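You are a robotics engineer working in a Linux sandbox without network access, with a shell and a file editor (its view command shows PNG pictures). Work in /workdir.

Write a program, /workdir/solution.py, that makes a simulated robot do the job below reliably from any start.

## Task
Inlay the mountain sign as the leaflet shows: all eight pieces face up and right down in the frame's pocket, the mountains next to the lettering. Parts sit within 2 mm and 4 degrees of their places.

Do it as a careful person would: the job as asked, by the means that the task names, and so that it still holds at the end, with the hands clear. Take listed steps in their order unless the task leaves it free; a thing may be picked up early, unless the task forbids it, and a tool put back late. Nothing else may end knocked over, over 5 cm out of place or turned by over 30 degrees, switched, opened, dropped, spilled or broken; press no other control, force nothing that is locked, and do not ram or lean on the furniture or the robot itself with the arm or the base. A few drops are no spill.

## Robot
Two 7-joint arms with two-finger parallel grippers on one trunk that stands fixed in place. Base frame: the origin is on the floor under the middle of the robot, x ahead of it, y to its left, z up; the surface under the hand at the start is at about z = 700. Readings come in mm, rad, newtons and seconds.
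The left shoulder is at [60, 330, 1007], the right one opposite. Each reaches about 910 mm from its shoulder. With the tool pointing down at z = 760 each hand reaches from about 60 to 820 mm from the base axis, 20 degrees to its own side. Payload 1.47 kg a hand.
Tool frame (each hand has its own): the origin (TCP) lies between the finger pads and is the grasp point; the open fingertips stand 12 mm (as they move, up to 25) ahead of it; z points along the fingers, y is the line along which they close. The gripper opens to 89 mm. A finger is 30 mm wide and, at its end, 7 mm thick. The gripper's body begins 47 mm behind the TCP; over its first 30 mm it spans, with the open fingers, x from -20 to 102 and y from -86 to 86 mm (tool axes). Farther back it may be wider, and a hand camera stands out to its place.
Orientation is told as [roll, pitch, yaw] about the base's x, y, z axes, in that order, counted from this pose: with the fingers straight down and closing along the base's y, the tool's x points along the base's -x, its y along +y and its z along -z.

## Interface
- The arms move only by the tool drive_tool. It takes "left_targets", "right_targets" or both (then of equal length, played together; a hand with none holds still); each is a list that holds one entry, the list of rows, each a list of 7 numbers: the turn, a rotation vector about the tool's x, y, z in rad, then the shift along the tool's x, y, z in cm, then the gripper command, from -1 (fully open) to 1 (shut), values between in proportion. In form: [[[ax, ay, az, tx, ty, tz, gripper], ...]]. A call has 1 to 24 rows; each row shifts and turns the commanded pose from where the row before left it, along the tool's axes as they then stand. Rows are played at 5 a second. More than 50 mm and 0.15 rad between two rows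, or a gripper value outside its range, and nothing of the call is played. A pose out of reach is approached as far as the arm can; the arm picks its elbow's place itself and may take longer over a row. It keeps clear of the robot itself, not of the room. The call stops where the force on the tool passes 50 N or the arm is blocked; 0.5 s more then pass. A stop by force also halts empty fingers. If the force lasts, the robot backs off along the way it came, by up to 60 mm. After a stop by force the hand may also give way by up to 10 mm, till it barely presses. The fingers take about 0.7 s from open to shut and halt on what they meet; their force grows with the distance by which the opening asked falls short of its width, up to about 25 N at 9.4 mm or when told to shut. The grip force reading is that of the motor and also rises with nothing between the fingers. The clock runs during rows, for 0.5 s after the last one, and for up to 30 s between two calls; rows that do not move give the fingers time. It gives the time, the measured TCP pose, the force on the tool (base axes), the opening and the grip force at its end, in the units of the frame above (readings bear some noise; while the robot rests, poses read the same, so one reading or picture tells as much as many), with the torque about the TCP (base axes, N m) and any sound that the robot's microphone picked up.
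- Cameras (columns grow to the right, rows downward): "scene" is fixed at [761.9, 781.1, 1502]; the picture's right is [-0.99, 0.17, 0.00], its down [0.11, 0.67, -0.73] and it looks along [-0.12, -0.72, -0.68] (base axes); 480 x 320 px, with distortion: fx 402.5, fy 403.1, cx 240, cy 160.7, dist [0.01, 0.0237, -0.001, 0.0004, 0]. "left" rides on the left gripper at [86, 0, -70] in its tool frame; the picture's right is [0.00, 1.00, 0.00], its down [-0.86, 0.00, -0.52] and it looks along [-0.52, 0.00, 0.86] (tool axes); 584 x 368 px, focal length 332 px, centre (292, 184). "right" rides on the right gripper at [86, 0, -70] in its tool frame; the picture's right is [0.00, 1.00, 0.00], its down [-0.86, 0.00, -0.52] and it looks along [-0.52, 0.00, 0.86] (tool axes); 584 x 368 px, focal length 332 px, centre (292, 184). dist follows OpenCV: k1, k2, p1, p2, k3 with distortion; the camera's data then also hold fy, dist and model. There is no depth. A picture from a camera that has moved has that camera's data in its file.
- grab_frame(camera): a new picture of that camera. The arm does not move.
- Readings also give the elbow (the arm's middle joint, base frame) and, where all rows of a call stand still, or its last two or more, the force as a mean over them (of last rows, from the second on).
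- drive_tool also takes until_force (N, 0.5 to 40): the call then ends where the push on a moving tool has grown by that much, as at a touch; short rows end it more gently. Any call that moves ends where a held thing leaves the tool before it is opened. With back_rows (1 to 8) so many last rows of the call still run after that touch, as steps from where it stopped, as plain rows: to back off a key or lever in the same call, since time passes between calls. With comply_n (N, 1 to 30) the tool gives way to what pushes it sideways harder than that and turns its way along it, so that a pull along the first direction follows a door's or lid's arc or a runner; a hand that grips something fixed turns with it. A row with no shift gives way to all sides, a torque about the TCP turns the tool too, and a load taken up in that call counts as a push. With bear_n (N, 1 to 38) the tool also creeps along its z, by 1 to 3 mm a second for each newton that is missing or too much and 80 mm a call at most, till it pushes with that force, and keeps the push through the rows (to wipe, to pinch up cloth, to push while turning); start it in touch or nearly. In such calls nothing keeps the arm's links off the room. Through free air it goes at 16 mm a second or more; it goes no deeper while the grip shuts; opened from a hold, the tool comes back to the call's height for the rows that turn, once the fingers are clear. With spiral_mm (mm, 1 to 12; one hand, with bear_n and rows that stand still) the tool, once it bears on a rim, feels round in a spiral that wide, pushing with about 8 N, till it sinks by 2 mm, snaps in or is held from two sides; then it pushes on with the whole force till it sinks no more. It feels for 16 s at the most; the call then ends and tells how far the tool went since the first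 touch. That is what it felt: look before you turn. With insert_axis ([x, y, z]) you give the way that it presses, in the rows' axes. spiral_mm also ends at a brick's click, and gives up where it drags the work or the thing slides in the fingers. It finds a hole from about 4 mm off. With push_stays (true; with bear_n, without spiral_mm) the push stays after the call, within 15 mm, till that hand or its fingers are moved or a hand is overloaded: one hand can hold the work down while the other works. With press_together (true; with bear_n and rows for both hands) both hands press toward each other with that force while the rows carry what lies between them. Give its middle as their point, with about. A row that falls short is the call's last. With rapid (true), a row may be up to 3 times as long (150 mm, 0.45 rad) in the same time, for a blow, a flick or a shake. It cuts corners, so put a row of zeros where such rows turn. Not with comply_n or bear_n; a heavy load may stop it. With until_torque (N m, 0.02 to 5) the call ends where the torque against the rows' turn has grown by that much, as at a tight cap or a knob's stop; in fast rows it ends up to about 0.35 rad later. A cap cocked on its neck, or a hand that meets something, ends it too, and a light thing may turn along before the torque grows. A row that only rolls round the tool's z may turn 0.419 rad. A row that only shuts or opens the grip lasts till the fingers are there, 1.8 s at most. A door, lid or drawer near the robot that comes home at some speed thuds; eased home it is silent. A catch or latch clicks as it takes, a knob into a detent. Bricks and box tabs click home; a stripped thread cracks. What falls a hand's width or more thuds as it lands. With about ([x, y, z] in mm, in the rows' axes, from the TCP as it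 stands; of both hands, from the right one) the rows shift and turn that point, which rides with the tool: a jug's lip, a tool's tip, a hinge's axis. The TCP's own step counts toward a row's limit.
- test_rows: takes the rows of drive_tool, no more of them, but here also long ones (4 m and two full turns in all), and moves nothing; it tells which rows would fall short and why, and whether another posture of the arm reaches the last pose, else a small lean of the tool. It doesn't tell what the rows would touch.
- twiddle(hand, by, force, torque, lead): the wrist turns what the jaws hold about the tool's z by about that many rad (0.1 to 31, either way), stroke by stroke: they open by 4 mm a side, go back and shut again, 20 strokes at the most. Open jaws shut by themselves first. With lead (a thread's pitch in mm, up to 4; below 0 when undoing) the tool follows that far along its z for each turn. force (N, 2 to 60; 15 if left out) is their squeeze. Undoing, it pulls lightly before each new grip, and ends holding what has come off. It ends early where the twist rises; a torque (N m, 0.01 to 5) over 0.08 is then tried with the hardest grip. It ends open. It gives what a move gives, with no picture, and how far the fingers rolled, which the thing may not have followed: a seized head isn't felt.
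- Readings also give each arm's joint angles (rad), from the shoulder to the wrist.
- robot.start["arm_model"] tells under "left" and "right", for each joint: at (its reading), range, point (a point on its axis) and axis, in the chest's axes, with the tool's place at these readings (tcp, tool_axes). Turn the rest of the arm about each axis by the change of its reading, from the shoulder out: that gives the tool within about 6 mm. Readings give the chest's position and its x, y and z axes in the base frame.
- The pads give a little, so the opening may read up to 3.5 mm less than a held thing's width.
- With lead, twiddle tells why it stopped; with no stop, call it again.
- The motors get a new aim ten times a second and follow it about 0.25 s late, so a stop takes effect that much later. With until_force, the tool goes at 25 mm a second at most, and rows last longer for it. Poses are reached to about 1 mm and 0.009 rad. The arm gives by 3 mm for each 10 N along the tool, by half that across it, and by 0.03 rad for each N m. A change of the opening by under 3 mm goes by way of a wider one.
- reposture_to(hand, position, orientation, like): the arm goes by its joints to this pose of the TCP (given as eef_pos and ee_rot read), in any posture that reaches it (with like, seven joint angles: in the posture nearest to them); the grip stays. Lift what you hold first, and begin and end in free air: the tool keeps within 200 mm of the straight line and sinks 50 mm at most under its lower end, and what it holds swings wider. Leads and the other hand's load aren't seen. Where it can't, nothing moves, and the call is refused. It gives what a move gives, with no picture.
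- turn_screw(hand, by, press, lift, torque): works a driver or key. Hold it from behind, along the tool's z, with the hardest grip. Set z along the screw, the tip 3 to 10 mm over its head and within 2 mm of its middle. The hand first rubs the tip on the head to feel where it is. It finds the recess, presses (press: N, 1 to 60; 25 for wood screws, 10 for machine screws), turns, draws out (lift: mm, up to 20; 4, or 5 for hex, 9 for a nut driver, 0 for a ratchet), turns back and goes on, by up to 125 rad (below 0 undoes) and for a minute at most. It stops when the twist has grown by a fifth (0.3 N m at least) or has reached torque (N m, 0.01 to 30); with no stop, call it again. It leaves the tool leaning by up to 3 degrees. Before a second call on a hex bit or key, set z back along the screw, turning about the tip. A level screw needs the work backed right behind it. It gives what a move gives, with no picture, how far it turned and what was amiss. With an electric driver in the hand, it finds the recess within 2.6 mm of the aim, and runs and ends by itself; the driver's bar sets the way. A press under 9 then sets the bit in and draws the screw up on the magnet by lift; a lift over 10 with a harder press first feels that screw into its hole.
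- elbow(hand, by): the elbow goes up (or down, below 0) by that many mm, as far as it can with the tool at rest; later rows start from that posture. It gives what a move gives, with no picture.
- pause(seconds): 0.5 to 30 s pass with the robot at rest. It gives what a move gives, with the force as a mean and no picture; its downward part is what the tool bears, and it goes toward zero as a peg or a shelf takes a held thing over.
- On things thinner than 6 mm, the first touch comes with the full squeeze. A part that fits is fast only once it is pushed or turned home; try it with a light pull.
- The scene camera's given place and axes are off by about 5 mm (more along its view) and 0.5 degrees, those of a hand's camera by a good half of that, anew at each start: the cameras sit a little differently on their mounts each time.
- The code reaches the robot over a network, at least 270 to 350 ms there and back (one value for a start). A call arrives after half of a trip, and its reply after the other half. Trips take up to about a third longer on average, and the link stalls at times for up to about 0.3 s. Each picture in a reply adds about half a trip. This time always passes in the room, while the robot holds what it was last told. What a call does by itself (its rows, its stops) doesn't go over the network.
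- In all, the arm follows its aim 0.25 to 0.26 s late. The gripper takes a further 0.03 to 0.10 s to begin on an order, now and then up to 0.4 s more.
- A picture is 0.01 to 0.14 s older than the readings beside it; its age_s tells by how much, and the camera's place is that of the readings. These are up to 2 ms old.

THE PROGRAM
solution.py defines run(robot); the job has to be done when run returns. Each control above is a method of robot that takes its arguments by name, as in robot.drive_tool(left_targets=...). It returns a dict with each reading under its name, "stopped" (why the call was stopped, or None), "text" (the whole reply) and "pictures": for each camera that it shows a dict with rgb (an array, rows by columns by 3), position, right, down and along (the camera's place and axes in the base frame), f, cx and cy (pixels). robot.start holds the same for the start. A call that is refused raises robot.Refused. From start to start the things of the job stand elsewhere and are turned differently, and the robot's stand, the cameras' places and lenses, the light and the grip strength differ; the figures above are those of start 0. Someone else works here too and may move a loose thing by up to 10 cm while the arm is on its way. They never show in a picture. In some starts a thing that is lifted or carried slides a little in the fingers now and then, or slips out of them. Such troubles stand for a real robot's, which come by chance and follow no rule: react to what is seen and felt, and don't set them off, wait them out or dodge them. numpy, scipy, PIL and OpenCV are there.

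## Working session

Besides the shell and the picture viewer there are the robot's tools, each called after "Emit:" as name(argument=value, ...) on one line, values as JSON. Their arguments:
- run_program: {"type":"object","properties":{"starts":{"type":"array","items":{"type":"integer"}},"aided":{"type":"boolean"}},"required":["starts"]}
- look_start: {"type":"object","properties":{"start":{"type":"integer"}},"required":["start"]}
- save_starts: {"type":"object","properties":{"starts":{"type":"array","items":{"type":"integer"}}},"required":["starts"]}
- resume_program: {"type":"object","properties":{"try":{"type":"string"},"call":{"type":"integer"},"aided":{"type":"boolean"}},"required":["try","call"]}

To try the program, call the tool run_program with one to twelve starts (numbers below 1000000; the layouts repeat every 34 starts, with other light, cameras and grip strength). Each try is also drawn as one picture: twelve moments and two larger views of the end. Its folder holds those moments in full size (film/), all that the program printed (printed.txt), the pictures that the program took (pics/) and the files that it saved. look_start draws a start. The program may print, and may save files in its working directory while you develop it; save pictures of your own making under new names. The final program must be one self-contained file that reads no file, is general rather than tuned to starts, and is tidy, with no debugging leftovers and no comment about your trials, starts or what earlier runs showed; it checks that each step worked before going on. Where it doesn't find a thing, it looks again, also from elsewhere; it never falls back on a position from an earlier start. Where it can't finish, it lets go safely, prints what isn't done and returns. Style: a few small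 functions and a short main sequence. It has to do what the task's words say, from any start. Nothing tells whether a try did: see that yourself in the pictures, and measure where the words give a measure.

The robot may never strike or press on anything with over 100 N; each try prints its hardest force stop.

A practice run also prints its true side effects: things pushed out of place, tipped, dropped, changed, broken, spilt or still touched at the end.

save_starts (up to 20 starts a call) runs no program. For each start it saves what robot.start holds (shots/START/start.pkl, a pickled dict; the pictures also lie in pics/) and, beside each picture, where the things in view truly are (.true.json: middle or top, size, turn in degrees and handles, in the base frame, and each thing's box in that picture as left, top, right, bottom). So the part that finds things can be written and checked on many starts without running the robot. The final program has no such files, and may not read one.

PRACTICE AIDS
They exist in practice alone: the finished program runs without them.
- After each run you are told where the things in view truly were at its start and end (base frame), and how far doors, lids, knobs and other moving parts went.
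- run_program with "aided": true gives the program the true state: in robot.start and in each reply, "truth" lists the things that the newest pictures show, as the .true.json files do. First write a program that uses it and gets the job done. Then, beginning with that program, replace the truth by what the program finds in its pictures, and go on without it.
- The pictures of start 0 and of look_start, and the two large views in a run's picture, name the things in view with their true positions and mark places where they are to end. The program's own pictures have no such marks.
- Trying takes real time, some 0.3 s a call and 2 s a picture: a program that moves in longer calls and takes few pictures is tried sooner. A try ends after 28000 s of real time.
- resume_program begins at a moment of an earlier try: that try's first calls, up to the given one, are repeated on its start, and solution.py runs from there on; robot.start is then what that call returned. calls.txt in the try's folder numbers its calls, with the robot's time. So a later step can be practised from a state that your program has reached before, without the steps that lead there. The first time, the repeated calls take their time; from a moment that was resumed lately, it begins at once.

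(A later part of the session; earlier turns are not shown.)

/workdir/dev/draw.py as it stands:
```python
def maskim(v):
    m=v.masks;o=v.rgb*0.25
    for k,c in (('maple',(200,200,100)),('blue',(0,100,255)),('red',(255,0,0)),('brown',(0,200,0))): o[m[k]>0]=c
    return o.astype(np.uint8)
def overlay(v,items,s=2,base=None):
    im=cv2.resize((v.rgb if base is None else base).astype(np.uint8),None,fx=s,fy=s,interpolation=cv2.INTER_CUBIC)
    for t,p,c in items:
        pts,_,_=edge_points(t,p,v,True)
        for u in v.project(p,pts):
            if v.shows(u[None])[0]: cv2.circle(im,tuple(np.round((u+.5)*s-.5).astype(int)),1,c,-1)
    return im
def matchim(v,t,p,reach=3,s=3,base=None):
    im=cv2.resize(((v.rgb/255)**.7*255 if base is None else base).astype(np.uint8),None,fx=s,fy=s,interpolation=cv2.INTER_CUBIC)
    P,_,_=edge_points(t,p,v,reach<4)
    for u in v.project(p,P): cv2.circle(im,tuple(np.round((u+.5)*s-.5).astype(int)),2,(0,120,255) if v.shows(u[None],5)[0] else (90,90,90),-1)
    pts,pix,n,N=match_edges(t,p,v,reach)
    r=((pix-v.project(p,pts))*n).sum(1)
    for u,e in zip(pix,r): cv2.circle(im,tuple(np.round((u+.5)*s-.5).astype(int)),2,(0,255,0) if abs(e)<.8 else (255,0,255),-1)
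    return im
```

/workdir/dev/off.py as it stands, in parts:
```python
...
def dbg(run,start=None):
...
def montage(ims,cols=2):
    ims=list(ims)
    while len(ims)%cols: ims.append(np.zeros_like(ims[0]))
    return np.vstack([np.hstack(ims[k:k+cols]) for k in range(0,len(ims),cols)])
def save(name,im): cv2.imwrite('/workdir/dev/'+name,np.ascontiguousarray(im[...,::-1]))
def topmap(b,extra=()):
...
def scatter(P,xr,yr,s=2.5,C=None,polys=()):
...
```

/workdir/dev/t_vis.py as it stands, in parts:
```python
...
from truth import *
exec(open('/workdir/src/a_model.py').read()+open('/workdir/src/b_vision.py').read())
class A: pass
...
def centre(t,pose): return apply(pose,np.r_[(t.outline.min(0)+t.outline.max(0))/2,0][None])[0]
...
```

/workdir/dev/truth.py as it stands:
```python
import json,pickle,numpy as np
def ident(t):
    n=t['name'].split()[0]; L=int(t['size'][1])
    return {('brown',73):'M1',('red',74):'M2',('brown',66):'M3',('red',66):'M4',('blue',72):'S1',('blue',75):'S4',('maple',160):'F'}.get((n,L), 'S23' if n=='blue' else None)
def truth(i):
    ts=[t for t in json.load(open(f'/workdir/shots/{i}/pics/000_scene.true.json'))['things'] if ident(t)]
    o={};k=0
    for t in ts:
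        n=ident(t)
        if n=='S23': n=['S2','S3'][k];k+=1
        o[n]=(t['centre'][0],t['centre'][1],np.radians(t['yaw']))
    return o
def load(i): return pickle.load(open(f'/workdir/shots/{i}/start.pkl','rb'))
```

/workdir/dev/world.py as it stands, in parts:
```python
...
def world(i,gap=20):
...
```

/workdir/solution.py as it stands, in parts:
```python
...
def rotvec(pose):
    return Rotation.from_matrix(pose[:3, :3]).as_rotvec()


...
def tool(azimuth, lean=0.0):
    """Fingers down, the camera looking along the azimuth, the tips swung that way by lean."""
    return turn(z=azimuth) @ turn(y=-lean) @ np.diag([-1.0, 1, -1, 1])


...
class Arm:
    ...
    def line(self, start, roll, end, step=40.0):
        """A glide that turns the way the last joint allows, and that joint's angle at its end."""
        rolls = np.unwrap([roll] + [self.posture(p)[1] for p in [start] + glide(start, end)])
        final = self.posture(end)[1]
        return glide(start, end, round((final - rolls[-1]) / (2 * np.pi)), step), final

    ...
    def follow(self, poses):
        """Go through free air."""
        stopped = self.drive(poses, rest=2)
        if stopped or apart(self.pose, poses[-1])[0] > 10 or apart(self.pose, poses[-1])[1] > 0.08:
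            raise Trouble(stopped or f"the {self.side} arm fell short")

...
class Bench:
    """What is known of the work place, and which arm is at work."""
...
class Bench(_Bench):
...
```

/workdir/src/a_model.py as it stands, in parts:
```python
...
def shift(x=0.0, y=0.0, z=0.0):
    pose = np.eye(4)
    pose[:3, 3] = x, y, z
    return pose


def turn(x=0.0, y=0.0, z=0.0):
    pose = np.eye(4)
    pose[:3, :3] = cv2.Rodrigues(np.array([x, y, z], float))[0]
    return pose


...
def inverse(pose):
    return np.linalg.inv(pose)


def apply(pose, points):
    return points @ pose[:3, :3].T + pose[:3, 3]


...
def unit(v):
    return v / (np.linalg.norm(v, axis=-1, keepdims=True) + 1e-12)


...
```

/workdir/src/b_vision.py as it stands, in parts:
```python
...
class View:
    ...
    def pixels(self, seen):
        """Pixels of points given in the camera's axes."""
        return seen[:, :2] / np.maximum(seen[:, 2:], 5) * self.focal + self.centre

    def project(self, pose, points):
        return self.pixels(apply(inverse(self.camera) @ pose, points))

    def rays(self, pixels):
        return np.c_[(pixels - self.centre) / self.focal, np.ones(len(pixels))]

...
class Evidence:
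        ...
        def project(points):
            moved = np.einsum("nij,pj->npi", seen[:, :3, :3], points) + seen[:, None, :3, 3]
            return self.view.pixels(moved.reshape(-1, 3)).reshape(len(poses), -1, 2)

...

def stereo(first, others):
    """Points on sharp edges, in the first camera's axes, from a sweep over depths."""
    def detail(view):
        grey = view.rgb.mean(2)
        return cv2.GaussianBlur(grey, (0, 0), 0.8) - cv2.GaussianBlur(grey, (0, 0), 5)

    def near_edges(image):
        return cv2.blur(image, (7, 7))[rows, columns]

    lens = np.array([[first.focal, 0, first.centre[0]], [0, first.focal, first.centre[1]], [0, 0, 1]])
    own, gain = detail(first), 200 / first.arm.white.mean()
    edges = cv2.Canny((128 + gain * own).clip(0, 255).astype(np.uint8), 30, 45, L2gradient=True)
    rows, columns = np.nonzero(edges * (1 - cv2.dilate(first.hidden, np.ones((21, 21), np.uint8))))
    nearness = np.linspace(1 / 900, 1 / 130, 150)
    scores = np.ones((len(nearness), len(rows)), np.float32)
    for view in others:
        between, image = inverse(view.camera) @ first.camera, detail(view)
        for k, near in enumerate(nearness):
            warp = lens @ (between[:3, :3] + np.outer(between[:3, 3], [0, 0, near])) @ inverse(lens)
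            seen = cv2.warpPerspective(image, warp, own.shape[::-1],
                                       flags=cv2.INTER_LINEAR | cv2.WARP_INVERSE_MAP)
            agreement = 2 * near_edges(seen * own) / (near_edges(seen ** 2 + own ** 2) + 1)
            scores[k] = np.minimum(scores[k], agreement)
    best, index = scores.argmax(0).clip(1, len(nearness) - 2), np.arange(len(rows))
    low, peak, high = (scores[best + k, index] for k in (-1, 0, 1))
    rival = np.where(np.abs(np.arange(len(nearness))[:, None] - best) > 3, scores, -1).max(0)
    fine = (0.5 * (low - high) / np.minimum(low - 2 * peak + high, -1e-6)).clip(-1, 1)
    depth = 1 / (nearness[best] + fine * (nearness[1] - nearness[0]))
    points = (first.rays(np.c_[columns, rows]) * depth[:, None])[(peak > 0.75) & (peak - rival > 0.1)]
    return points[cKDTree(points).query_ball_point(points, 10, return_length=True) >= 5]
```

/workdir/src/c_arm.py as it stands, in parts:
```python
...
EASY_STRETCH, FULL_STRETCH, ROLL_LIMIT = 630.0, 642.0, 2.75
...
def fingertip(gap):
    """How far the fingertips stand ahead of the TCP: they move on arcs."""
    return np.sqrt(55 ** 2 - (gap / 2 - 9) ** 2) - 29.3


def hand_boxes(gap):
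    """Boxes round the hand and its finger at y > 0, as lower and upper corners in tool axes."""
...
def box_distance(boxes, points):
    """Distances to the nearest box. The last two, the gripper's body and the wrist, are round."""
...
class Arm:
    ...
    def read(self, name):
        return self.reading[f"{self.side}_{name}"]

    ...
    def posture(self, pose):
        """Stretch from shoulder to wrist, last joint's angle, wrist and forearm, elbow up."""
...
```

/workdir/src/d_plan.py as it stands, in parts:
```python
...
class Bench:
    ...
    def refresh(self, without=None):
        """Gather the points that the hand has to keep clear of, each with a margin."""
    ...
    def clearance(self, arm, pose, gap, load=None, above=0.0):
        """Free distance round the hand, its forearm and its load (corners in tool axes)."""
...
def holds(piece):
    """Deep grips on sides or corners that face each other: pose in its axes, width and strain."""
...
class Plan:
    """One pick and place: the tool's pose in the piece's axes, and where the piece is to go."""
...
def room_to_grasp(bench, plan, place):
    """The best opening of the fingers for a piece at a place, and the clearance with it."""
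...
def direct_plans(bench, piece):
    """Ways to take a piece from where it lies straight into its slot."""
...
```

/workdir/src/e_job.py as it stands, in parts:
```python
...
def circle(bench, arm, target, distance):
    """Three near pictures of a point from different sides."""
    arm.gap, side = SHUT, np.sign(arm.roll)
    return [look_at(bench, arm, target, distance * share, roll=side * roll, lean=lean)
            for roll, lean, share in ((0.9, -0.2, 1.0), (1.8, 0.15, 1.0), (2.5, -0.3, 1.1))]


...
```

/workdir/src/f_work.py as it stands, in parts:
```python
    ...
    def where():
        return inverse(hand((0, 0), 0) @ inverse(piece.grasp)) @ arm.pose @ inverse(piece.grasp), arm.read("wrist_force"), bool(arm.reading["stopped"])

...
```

```bash
cd /workdir && cat > dev/t5.py <<'E'
exec(open('/workdir/dev/world.py').read())
def holds2(piece):
    for g,w,s in holds(piece):
        yield g,w,s
        if w<55:
            c=apply(g,np.array([0,0,fingertip(w)-6]))
            ax=unit(np.cross(g[:3,1],[0,0,1]))
            for side in (-.2,.2):
                yield shift(*c)@turn(*ax*side)@shift(*-c)@g,w+2,s+1.2
ims=[]
for i in (0,17,3,5,20,22):
    b=world(i)
    for p in b.pieces[:3]: p.inlaid=True
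    piece=b.pieces[3]
    b.refresh(without=piece)
    t=time.time()
    print(i,'direct',len(direct_plans(b,piece)))
    res=[]
    for arm,(grasp,width,strain) in itertools.product(b.arms,list(holds2(piece))):
        plan=Plan(arm,grasp,width,strain,FULL_STRETCH)
        free,gap=room_to_grasp(b,plan,piece.pose)
        if free>-8:
            pose=piece.pose@grasp
            loc=apply(inverse(pose),b.points); loc[:,1]=abs(loc[:,1]); k=(box_distance(hand_boxes(gap),loc)-b.margins).argmin()
            res.append((free,arm.side,width,strain,gap,np.degrees(np.arctan2(-pose[1,0],-pose[0,0])),pose[:3,2],arm.posture(pose)[:2],[b.clearance(arm,pose@shift(z=-k),gap) for k in (0,30,60)],loc[k],apply(inverse(b.L),b.points[k])))
    for r in sorted(res,key=lambda r:-r[0]+r[3])[:4]: print('  ',*[np.round(x,2) if not isinstance(x,str) else x for x in r])
    if i in (5,22): ims.append(topmap(b)[200:900,200:900])
save('m.png',montage(ims))
E
python3 dev/t5.py
```

```text
0 direct 0
   8.0 right 65.51 1.1 83.51 43.0 [ 0.25  0.23 -0.94] [637.14   2.59] [ 9.37 13.03 16.68] [-32.37  58.51 -49.56] [-34.12  15.05  92.45]
   8.0 right 65.51 1.27 83.51 43.0 [ 0.31  0.29 -0.91] [623.11   2.49] [12.2  17.88 20.58] [ 30.39  82.6  -21.83] [105.14 -40.31  41.94]
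   8.0 right 65.51 1.45 83.51 43.0 [ 0.37  0.34 -0.87] [611.66   2.35] [ 9.15 21.71 24.27] [ 28.4   82.6  -24.42] [105.14 -40.31  41.94]
   8.0 left 49.63 2.41 67.63 170.5 [ 0.7  -0.12 -0.71] [603.13  -0.94] [ 8.84 14.63 18.16] [ 30.87  60.1  -22.19] [-29.18  31.74  73.52]
17 direct 0
   1.43 right 48.7 1.97 55.7 172.01 [ 0.7  -0.1  -0.71] [640.22   1.15] [ 1.43  9.76 16.08] [107.43   9.44 -51.99] [ 13.53  30.02 148.82]
   2.5 right 50.7 3.17 57.7 160.78 [ 0.72  0.04 -0.69] [627.35   1.09] [ 2.58 10.15 11.95] [-18.03  45.8    3.39] [-47.71  28.93  30.1 ]
   2.02 right 50.7 3.0 57.7 162.55 [ 0.66  0.06 -0.75] [633.2    1.01] [2.02 6.02 7.47] [ 24.97  40.89 -37.29] [-32.66  19.12  88.45]
   2.5 right 51.63 3.61 58.63 150.26 [ 0.72 -0.09 -0.69] [634.03   1.49] [ 2.96  8.47 11.58] [-19.97  43.01   0.51] [-47.71  28.93  30.1 ]
3 direct 0
   8.0 right 76.59 2.46 94.59 -124.0 [ 0.4   0.59 -0.71] [616.9  -1.4] [12.11 23.7  36.33] [ 99.56  30.67 -36.3 ] [  6.92  35.99 127.73]
   8.0 right 76.14 2.81 94.14 -116.5 [ 0.32  0.63 -0.71] [627.04  -1.5 ] [11.63 21.57 32.8 ] [ 85.97  24.06 -32.95] [ -3.52  29.37 115.85]
   8.0 right 75.72 2.98 93.72 -131.5 [ 0.47  0.53 -0.71] [607.47  -1.2 ] [11.35 23.08 32.87] [102.13  24.75 -33.46] [  6.92  35.99 127.73]
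   8.0 right 74.4 3.35 92.4 -109.0 [ 0.23  0.67 -0.71] [638.89  -1.54] [11.85 24.9  34.8 ] [ 83.53  28.55 -34.85] [ -3.52  29.37 115.85]
5 direct 0
   4.41 left 49.13 2.94 67.13 -179.0 [ 0.71  0.01 -0.71] [610.45  -1.06] [ 4.41  7.42 13.65] [ 26.86  63.05 -26.13] [-29.18  31.74  73.52]
   3.37 left 48.7 1.97 66.7 -175.99 [ 0.71  0.05 -0.71] [617.81  -1.16] [ 3.37  5.65 12.72] [ 25.82  63.24 -27.11] [-29.18  31.74  73.52]
   0.87 left 49.13 2.77 67.13 -179.0 [ 0.64  0.01 -0.77] [618.03  -0.96] [0.87 1.6  8.72] [ 23.87  55.01 -52.6 ] [-34.12  15.05  92.45]
   -0.56 left 48.7 1.8 66.7 -175.99 [ 0.64  0.04 -0.77] [624.7   -1.03] [-0.56 -0.27  8.28] [ 22.44  56.02 -53.74] [-34.12  15.05  92.45]
20 direct 0
   8.0 right 49.13 2.94 67.13 -156.0 [ 0.65  0.29 -0.71] [553.48  -0.14] [ 8.19 30.64 35.5 ] [24.49 34.63 20.22] [ 5.38 -2.5  39.06]
   8.0 right 50.7 3.17 68.7 -164.22 [ 0.57  0.45 -0.69] [565.65  -0.76] [ 8.56 22.12 30.67] [24.62 32.17 10.75] [ 5.38 -2.5  39.06]
   7.58 right 50.7 3.0 68.7 -162.45 [ 0.5   0.43 -0.75] [573.07  -0.67] [ 7.58 20.3  35.32] [16.4  36.46 28.08] [-60.41  25.38  33.08]
   7.95 right 51.63 3.61 69.63 -174.74 [ 0.64  0.34 -0.69] [553.2   -0.11] [ 7.95 18.96 25.32] [12.65 41.22 28.32] [-60.41  25.38  33.08]
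22 direct 0
   -0.52 left 41.7 2.42 48.7 -67.92 [ 0.43 -0.42 -0.8 ] [613.17  -1.82] [-0.52  5.45 17.69] [-20.64  63.84 -20.16] [-30.02  45.53  78.49]
   -0.52 left 41.7 2.42 48.7 112.08 [ 0.43 -0.42 -0.8 ] [613.17   1.32] [-0.52  5.45 17.69] [ 20.64  63.84 -20.16] [-30.02  45.53  78.49]
   -1.03 left 41.7 2.25 48.7 -66.54 [ 0.4  -0.35 -0.85] [618.92  -2.01] [-1.03  7.21 14.05] [-18.08  63.94 -21.83] [-30.02  45.53  78.49]
   -1.03 left 41.7 2.25 48.7 113.46 [ 0.4  -0.35 -0.85] [618.92   1.13] [-1.03  7.21 14.05] [ 18.08  63.94 -21.83] [-30.02  45.53  78.49]
```

View /workdir/dev/m.png

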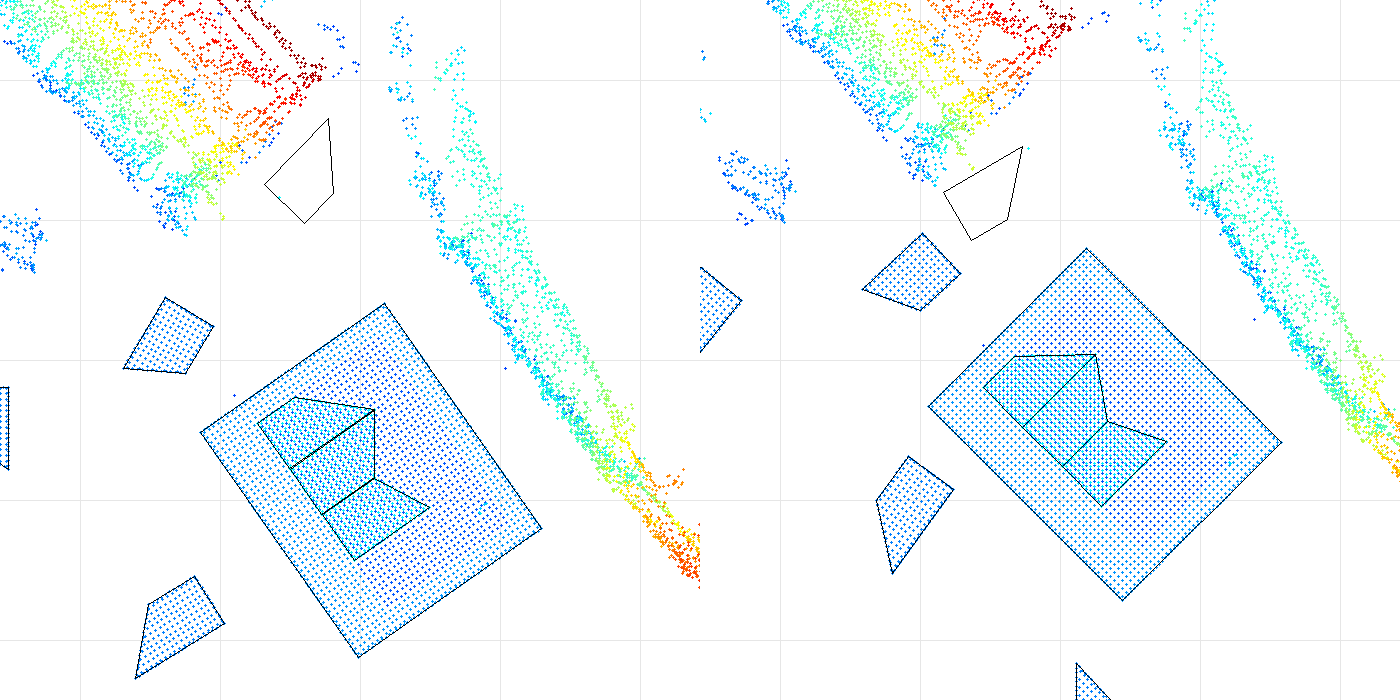

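```bash
cd /workdir && cat > dev/t6.py <<'E'
exec(open('/workdir/dev/off.py').read())
ims=[]
for run,edge in (('009_start17',42),('009_start0',53)):
    b,V,d=dbg(run)
    T=shift(*b.pieces[3].pose[:2,3],700)@turn(z=np.radians(-45))
    for k in range(3):
        s=V[3*k:3*k+3]
        p=stereo(s[0],s[1:]); L=apply(inverse(T)@s[0].camera,p)
        bad=(L[:,1]<edge-7)&(L[:,1]>-10)&(L[:,2]>33)&(L[:,0]<100)&(L[:,0]>-100)
        px=s[0].pixels(p); c=s[0].project(T,np.array([[0,40,80.]]))[0].astype(int)
        x0,y0=np.clip(c-[70,70],0,[584-140,368-140])
        im=cv2.resize(s[0].rgb[y0:y0+140,x0:x0+140].astype(np.uint8),None,fx=4,fy=4,interpolation=cv2.INTER_CUBIC)
        for u,q in zip(px,bad): cv2.circle(im,tuple(np.round((u-[x0,y0]+.5)*4).astype(int)),2 if q else 1,(255,0,255) if q else (0,200,0),-1)
        ims.append(im); print(bad.sum(),x0,y0)
save('m.png',montage(ims,3))
E
python3 dev/t6.py
```

```text
10 192 123
13 390 121
12 393 228
32 190 120
8 382 120
0 385 228
```

View /workdir/dev/m.png

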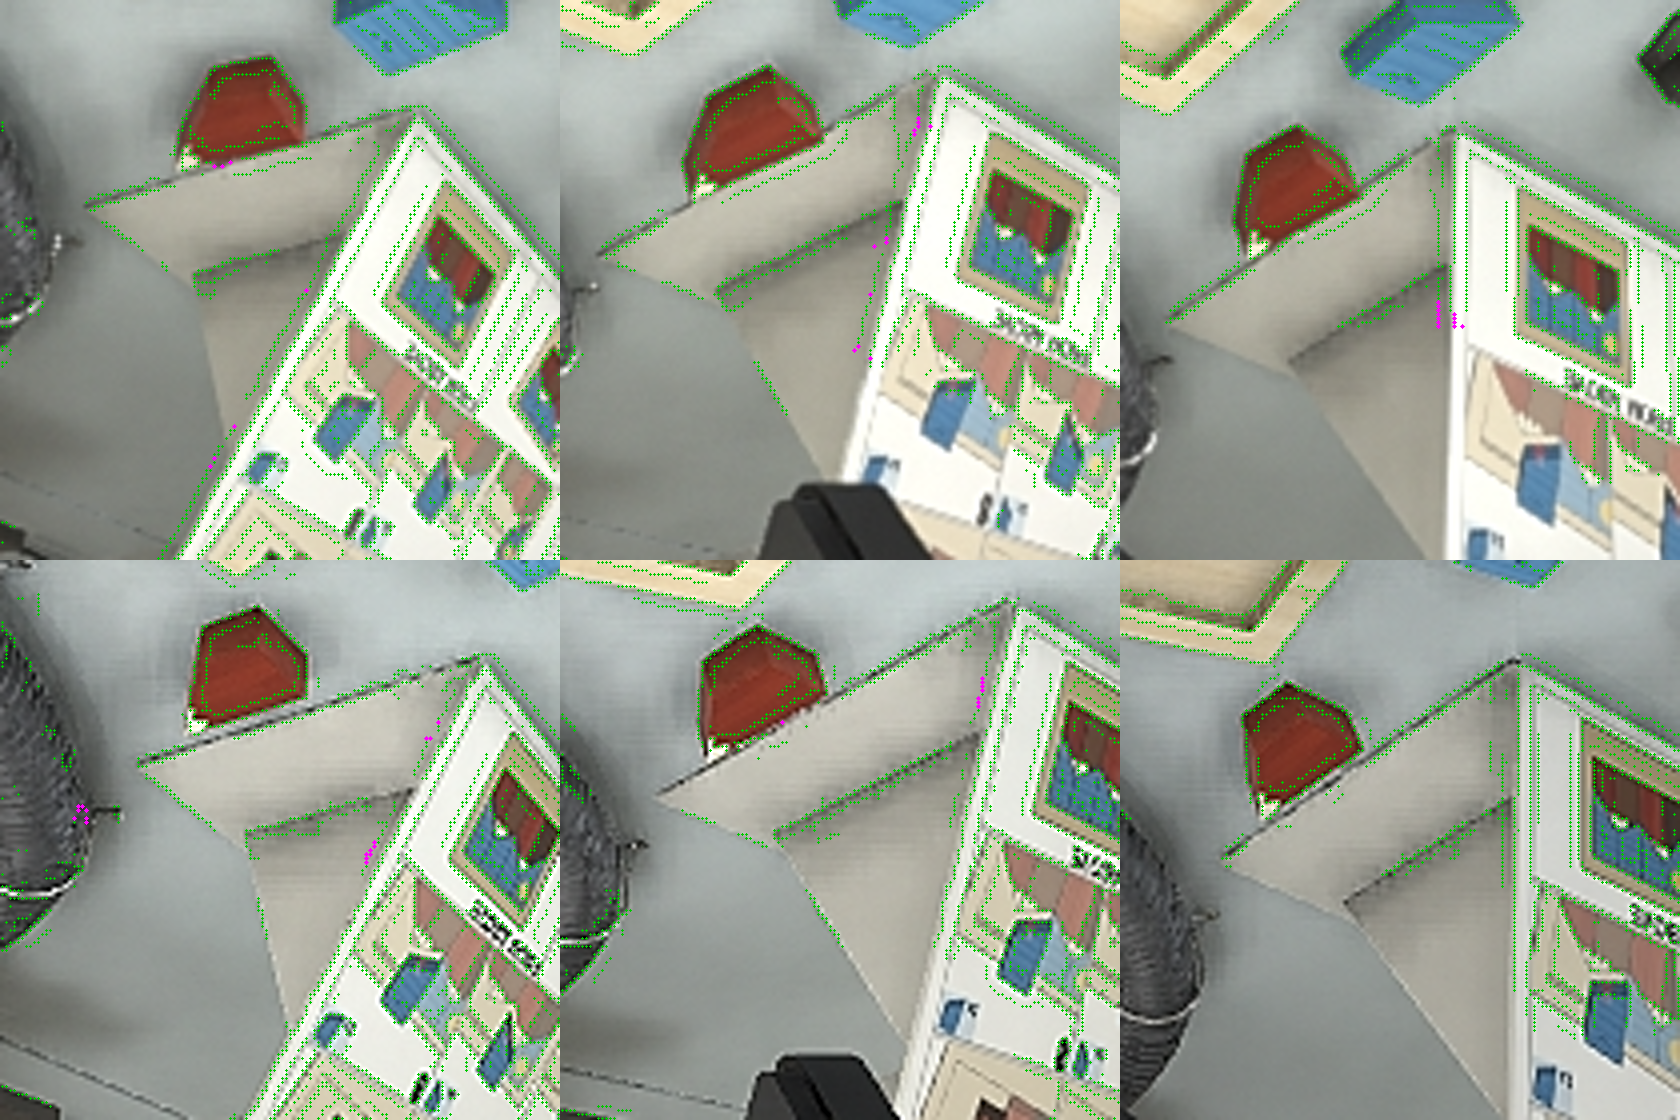

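```bash
cd /workdir && python3 - <<'E'
p='src/b_vision.py'; s=open(p).read()
a=s.index('def stereo(')
s=s[:a]+'''def stereo(first, others):
    """Points on sharp edges, in the first camera's axes, from a sweep over depths."""
    def detail(view, coarse=3):
        grey = view.rgb.mean(2) * 200 / first.arm.white.mean()
        return cv2.GaussianBlur(grey, (0, 0), 0.8) - cv2.GaussianBlur(grey, (0, 0), coarse)

    def edges(image):
        return cv2.Canny((128 + image / 2).clip(0, 255).astype(np.uint8), 15, 22, L2gradient=True)

    def near_edges(image):
        return cv2.blur(image, (7, 7))[rows, columns]

    lens = np.array([[first.focal, 0, first.centre[0]], [0, first.focal, first.centre[1]], [0, 0, 1]])
    own = detail(first)
    sharp = edges(detail(first, 30)) & cv2.dilate(edges(own), np.ones((2, 2), np.uint8))
    rows, columns = np.nonzero(sharp * (1 - cv2.dilate(first.hidden, np.ones((15, 15), np.uint8))))
    nearness = np.linspace(1 / 900, 1 / 150, 200)
    scores = np.ones((len(others), len(nearness), len(rows)), np.float32)
    for view, score in zip(others, scores):
        between, image = inverse(view.camera) @ first.camera, detail(view)
        for k, near in enumerate(nearness):
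            warp = lens @ (between[:3, :3] + np.outer(between[:3, 3], [0, 0, near])) @ inverse(lens)
            seen = cv2.warpPerspective(image, warp, own.shape[::-1],
                                       flags=cv2.INTER_LINEAR | cv2.WARP_INVERSE_MAP)
            score[k] = 2 * near_edges(seen * own) / (near_edges(seen ** 2 + own ** 2) + 1)
    worst, scores = scores.min(0), scores.mean(0)
    best, index = scores.argmax(0).clip(1, len(nearness) - 2), np.arange(len(rows))
    low, peak, high = (scores[best + k, index] for k in (-1, 0, 1))
    rival = np.where(np.abs(np.arange(len(nearness))[:, None] - best) > 4, worst, -1).max(0)
    fine = (0.5 * (low - high) / np.minimum(low - 2 * peak + high, -1e-6)).clip(-1, 1)
    depth = 1 / (nearness[best] + fine * (nearness[1] - nearness[0]))
    sure = worst[best, index] > np.maximum(0.72, rival + 0.1)
    points = (first.rays(np.c_[columns, rows]) * depth[:, None])[sure]
    return points[cKDTree(points).query_ball_point(points, 8, return_length=True) >= 5]


'''
open(p,'w').write(s)
E
cat > dev/t6.py <<'E'
exec(open('/workdir/dev/off.py').read())
ims=[]
for run in ('009_start0','009_start17'):
    b,V,d=dbg(run)
    a=b.arms[1]
    P=[];C=[]
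    for k,c in enumerate([(255,0,0),(0,160,0),(0,0,255),(200,0,200)]):
        s=V[3*k:3*k+3]; t=time.time()
        p=apply(s[0].camera,stereo(s[0],s[1:])); P.append(p); C+=[c]*len(p)
        print(len(p),time.time()-t)
    P=np.concatenate(P);C=np.array(C)
    T=shift(*b.pieces[3].pose[:2,3],700)@turn(z=np.radians(-45))
    L=apply(inverse(T),P); M=apply(inverse(T)@b.pieces[3].pose,b.pieces[3].corners)
    k=(L[:,2]>8)&(np.abs(L[:,0])<160)&(np.abs(L[:,1])<160)
    ims+=[scatter(L[k][:,:2],(-160,120),(-140,150),2,C[k],[(M[:4,:2],(0,0,0))]),scatter(L[k][:,[1,2]],(-140,140),(-5,285),2,C[k]),scatter(L[k][:,[0,2]],(-160,120),(-5,285),2,C[k])]
save('m.png',montage(ims,3))
E
python3 dev/t6.py
```

```text
9950 1.0504186153411865
11653 1.0682039260864258
10409 0.8555073738098145
6296 1.0466058254241943
9348 0.8323290348052979
10420 1.0970282554626465
10305 1.0916450023651123
6308 1.077305555343628
```

View /workdir/dev/m.png

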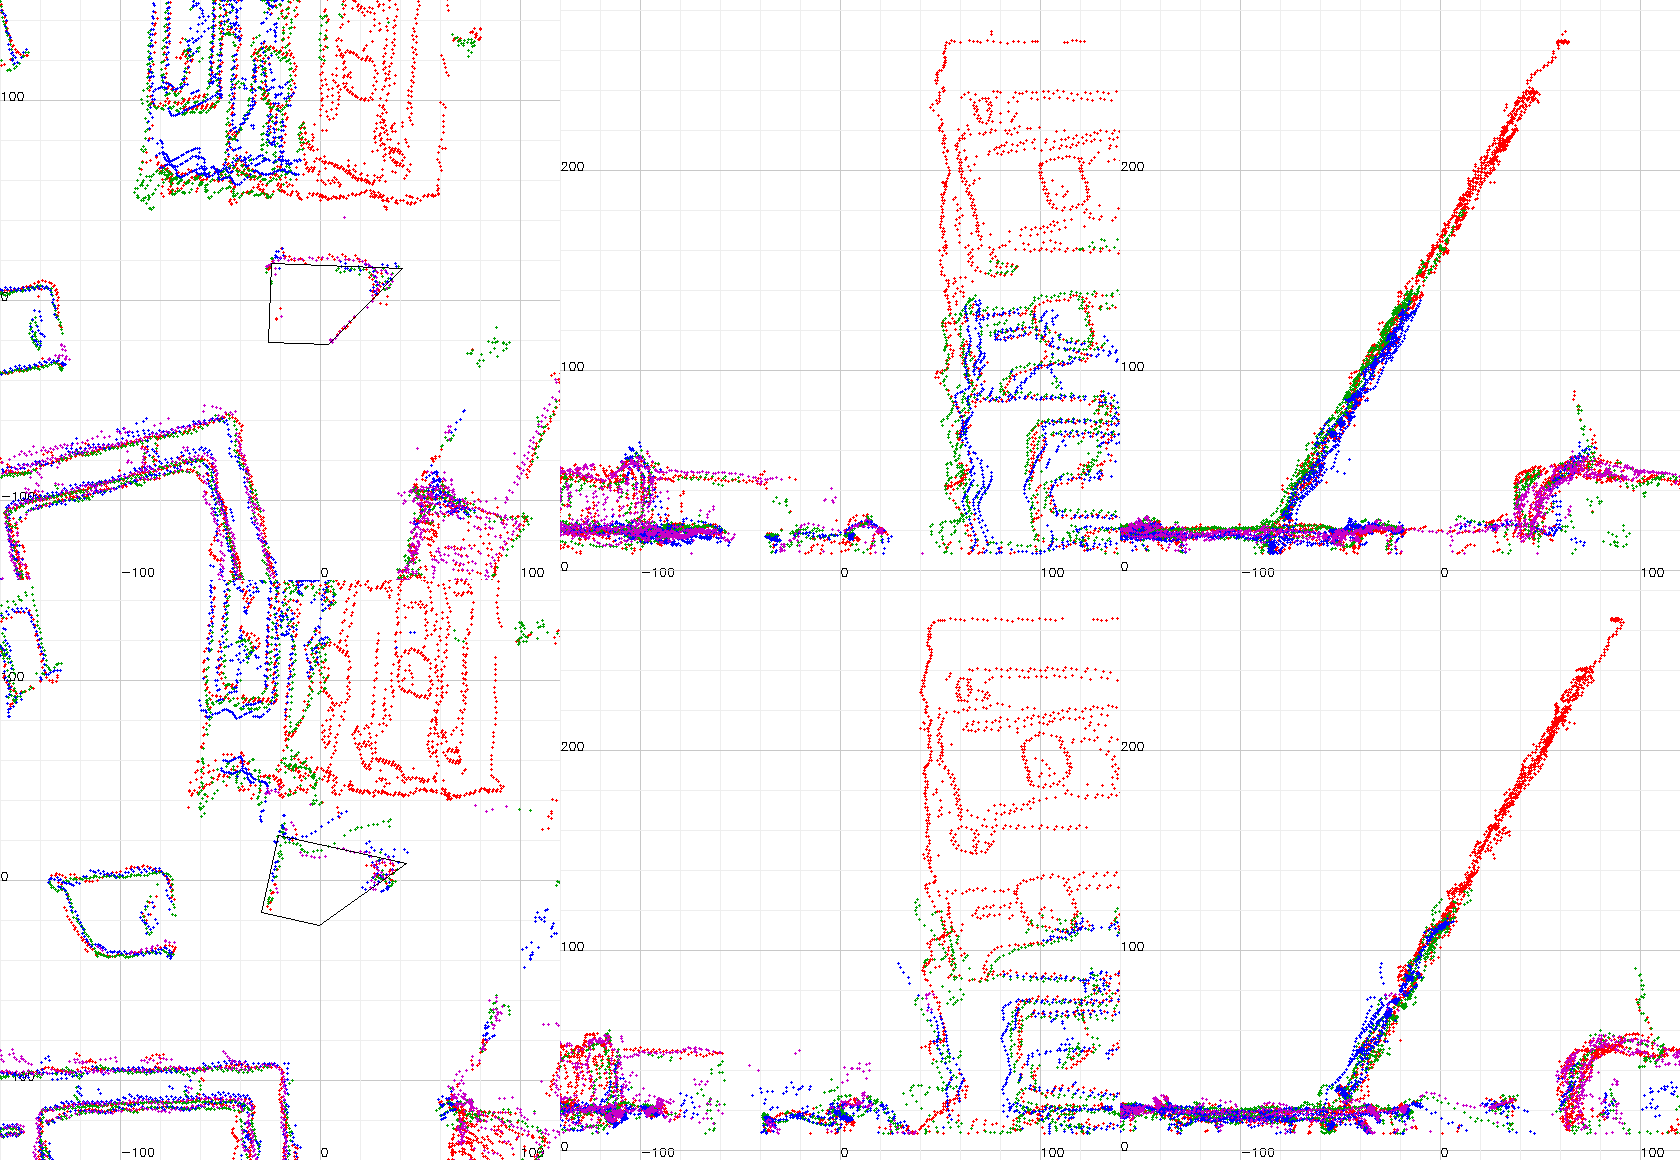

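```bash
cd /workdir && sed -i 's|grey = view.rgb.mean(2) \* 200 / first.arm.white.mean()|grey = 130 * np.log(view.rgb.mean(2) / first.arm.white.mean() + 0.1).astype(np.float32)|' src/b_vision.py && cat > dev/t6.py <<'E'
exec(open('/workdir/dev/off.py').read())
ims=[]
for run in ('009_start0','009_start17'):
    b,V,d=dbg(run)
    a=b.arms[1]
    P=[];C=[]
    for k,c in enumerate([(255,0,0),(0,160,0),(0,0,255),(200,0,200)]):
        s=V[3*k:3*k+3]; t=time.time()
        p=apply(s[0].camera,stereo(s[0],s[1:])); P.append(p); C+=[c]*len(p)
        print(len(p),time.time()-t)
    P=np.concatenate(P);C=np.array(C)
    b.others=P[P[:,2]>710]; b.refresh()
    ims.append(topmap(b)[100:1000,200:])
save('m.png',montage(ims,2))
E
python3 dev/t6.py
```

```text
9551 1.2652008533477783
11259 1.0977988243103027
10289 0.9068906307220459
5883 0.9409928321838379
8817 0.9781687259674072
9965 1.1048390865325928
9914 1.18756103515625
6055 1.1595914363861084
```

View /workdir/dev/m.png

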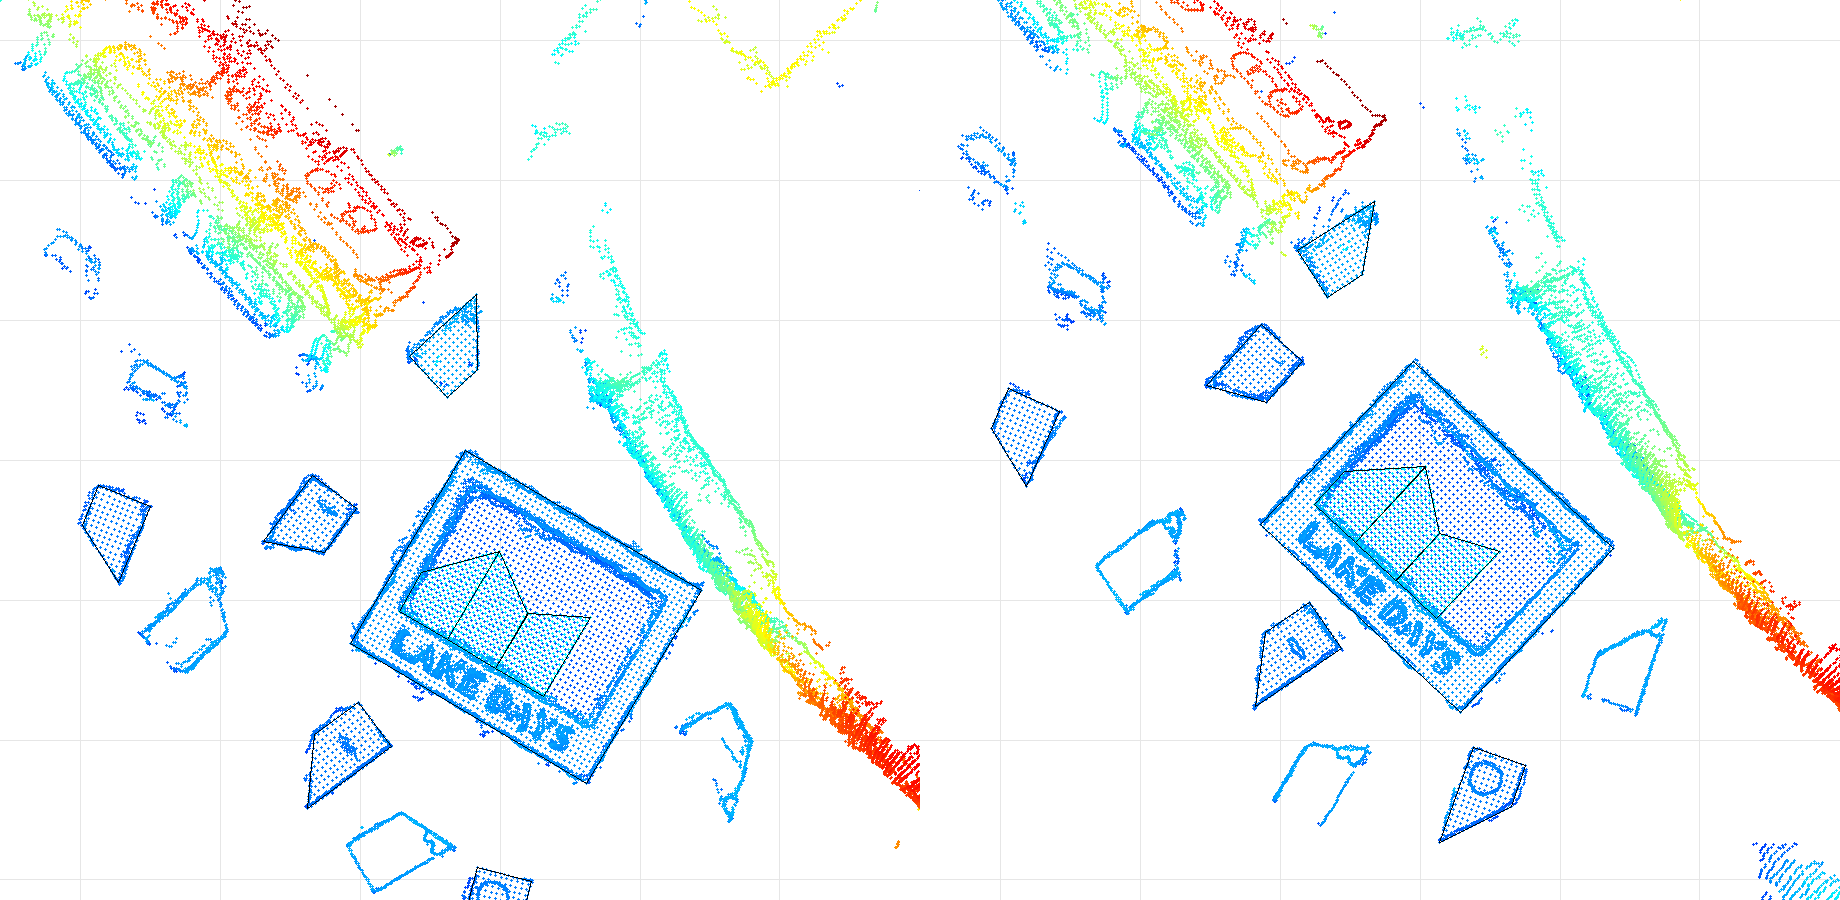

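```bash
cd /workdir && grep -h -E "miss|aimed" runs/009_start0/printed.txt runs/009_start17/printed.txt | cut -c1-120 | head -70; sed -n 108,122p runs/009_start0/calls.txt | cut -c1-330
```

```text
[46 86s]     miss [ 0.65 -0.29 -0.13] [-0.14 -0.09 -0.13]
[63 131s]     miss [-0.95  0.53  0.34] [0.17 0.17 0.01]
[70 143s]     miss [-0.03 -0.72  0.89] [-0.04 -0.11  0.03]
[74 148s] aimed <1.7 1.5 1.9 yaw 0.0 tilt -0.1,0.2> [-0.50 -0.30 -0.10] False
[106 215s]     miss [-0.79  0.46  0.23] [-0.08 -0.16 -0.05]
[107 216s]     miss [-0.71  0.41  0.33] [-0.08 -0.16 -0.05]
[111 221s]     miss [ 0.3  -0.12  1.86] [ 0.11 -0.1   0.25]
[112 222s]     miss [0.56 0.04 0.06] [ 0.06 -0.12 -0.27]
[113 223s]     miss [0.56 0.04 0.06] [ 0.06 -0.12 -0.27]
[114 224s]     miss [-0.45  0.32  0.34] [ 0.05 -0.1   0.25]
[115 226s]     miss [-0.36  0.27  0.35] [ 0.05 -0.1   0.25]
[116 226s]     miss [-0.03 -0.2  -1.14] [-0.12  0.29 -0.16]
[117 228s]     miss [ 0.24 -0.45  0.77] [-0.12  0.29 -0.16]
[118 228s]     miss [ 0.16 -0.4   0.57] [-0.12  0.29 -0.16]
[119 230s] aimed <0.6 0.5 0.8 yaw 0.4 tilt -0.2,-0.3> [-0.20 -0.60 -0.60] False
[137 264s]     miss [0.26 0.93 0.93] [-0.01 -0.06  0.05]
[141 270s] aimed <-0.4 1.5 1.9 yaw 0.1 tilt 0.0,0.0> [0.30 0.80 -0.50] False
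[47 90s]     miss [-0.77 -0.49 -0.06] [-0.11  0.    0.02]
[48 91s]     miss [-0.24  0.81 -0.36] [-0.11  0.    0.02]
[49 92s]     miss [ 0.24 -0.61 -0.36] [-0.11 -0.   -0.09]
[50 93s]     miss [ 0.11 -0.36  0.84] [-0.11 -0.   -0.09]
[51 94s]     miss [-0.52  0.9  -0.26] [ 0.29 -0.23 -0.09]
[61 111s]     miss [0.09 0.2  1.16] [-0.13  0.24  0.05]
[62 112s] aimed <1.3 1.8 1.3 yaw 0.1 tilt 0.0,0.1> [-0.30 -0.30 0.70] False
[74 135s]     miss [ 0.93 -0.46  0.19] [ 0.   -0.   -0.16]
[77 140s] TROUBLE the fingers missed the red mountain piece 2
Looking again: the fingers missed the red mountain piece 2.
[122 239s]     miss [ 0.62 -0.11 -0.46] [0.   0.11 0.07]
[132 255s]     miss [ 0.29 -0.79  0.72] [-0.34 -0.11  0.14]
[133 256s]     miss [-0.17  0.03  0.63] [ 0.35 -0.11  0.08]
[134 257s]     miss [-0.07 -0.44  0.02] [-0.33 -0.05 -0.43]
[135 258s]     miss [0.25 0.63 0.05] [-0.05  0.28  0.21]
[136 259s]     miss [ 0.4   0.36 -0.15] [ 0.35 -0.17  0.08]
[137 260s]     miss [-0.33 -0.72 -0.59] [-0.34 -0.06  0.14]
[138 261s]     miss [0.18 0.26 0.74] [ 0.01  0.24 -0.42]
[139 262s] aimed <-0.2 1.7 0.9 yaw 0.1 tilt 0.4,0.2> [-0.30 -0.40 -0.70] False
[146 273s]     miss [-0.26 -0.79  0.79] [ 0.18  0.35 -0.41]
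[147 274s]     miss [-0.08  0.58  0.02] [-0.23  0.05  0.21]
[148 275s]     miss [ 0.24 -0.54 -0.1 ] [-0.23  0.05  0.1 ]
[149 276s] aimed <-0.6 1.6 1.2 yaw -0.2 tilt 0.3,0.1> [-0.30 0.10 -0.70] False
[156 287s]     miss [0.8  0.02 1.24] [-0.23  0.01  0.43]
[157 288s]     miss [-0.72 -0.41 -0.49] [ 0.47  0.08 -0.08]
[158 289s]     miss [0.36 1.01 0.26] [-0.05 -0.32 -0.15]
[159 290s]     miss [-0.6  -0.    0.03] [-0.05 -0.21 -0.15]
[160 292s]     miss [ 0.47 -0.05  0.33] [ 0.06  0.54 -0.07]
[161 293s]     miss [0.24 0.01 0.54] [-0.06 -0.28  0.48]
[162 294s] aimed <-0.5 1.4 0.9 yaw -0.1 tilt 0.1,0.2> [-0.20 0.00 -1.60] False
[174 316s]     miss [ 0.17 -0.26 -1.09] [ 0.29 -0.11  0.04]
[184 332s]     miss [-0.17 -0.76  0.58] [ 0.19 -0.16 -0.07]
[185 334s]     miss [-0.37  0.93  0.38] [ 0.19 -0.16 -0.07]
[186 334s] aimed <-0.7 1.4 2.0 yaw -0.1 tilt -0.2,-0.2> [0.30 -0.40 0.30] False
108 216.8 s drive_tool
109 219.2 s drive_tool
110 219.6 s grab_frame
111 221.4 s drive_tool
112 222.4 s drive_tool
113 223.4 s drive_tool
114 224.4 s drive_tool
115 225.5 s drive_tool
116 226.5 s drive_tool
117 227.5 s drive_tool
118 228.5 s drive_tool
119 229.6 s drive_tool
120 231.8 s drive_tool
121 233.6 s drive_tool
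122 235.2 s drive_tool
```

```bash
cd /workdir && cat > dev/main_q.py <<'E'
def run(robot):
    np.set_printoptions(precision=2,suppress=True,linewidth=200)
    b=Bench(robot); a=b.arms[1]
    a.follow(a.line(a.pose,a.roll,shift(590,-100,880)@tool(-0.55))[0])
    p0=a.pose; q0=np.array(a.read("joint angles"))
    def show(tag):
        m=inverse(p0)@a.pose
        print(tag,m[:3,3],rotvec(m)*1000,np.round((np.array(a.read("joint angles"))-q0)*1000).astype(int))
    def row(*r,n=1,**k):
        a.reading=robot.drive_tool(right_targets=[[[*r,-1]]*n],**k)
    for k in range(3): row(0,0,0,0,0,0); show('zero')
    for k in range(16): row(0,0,0,0,0.02,0); show('y+.2')
    for k in range(16): row(0,0,0,0,-0.02,0); show('y-.2')
    for k in range(16): row(0,0,0,0.02,0,0); show('x+.2')
    for k in range(10): row(0,0,0.002,0,0,0); show('rz+2')
    for k in range(10): row(0,0,-0.002,0,0,0); show('rz-2')
    for k in range(12): row(0,0,0,0,0,0.1); show('z+1')
    for k in range(12): row(0,0,0,0,0,-0.1); show('z-1')
E
cat src/[a-d]_*.py dev/main_q.py > solution.py
```

```text
(no output)
```

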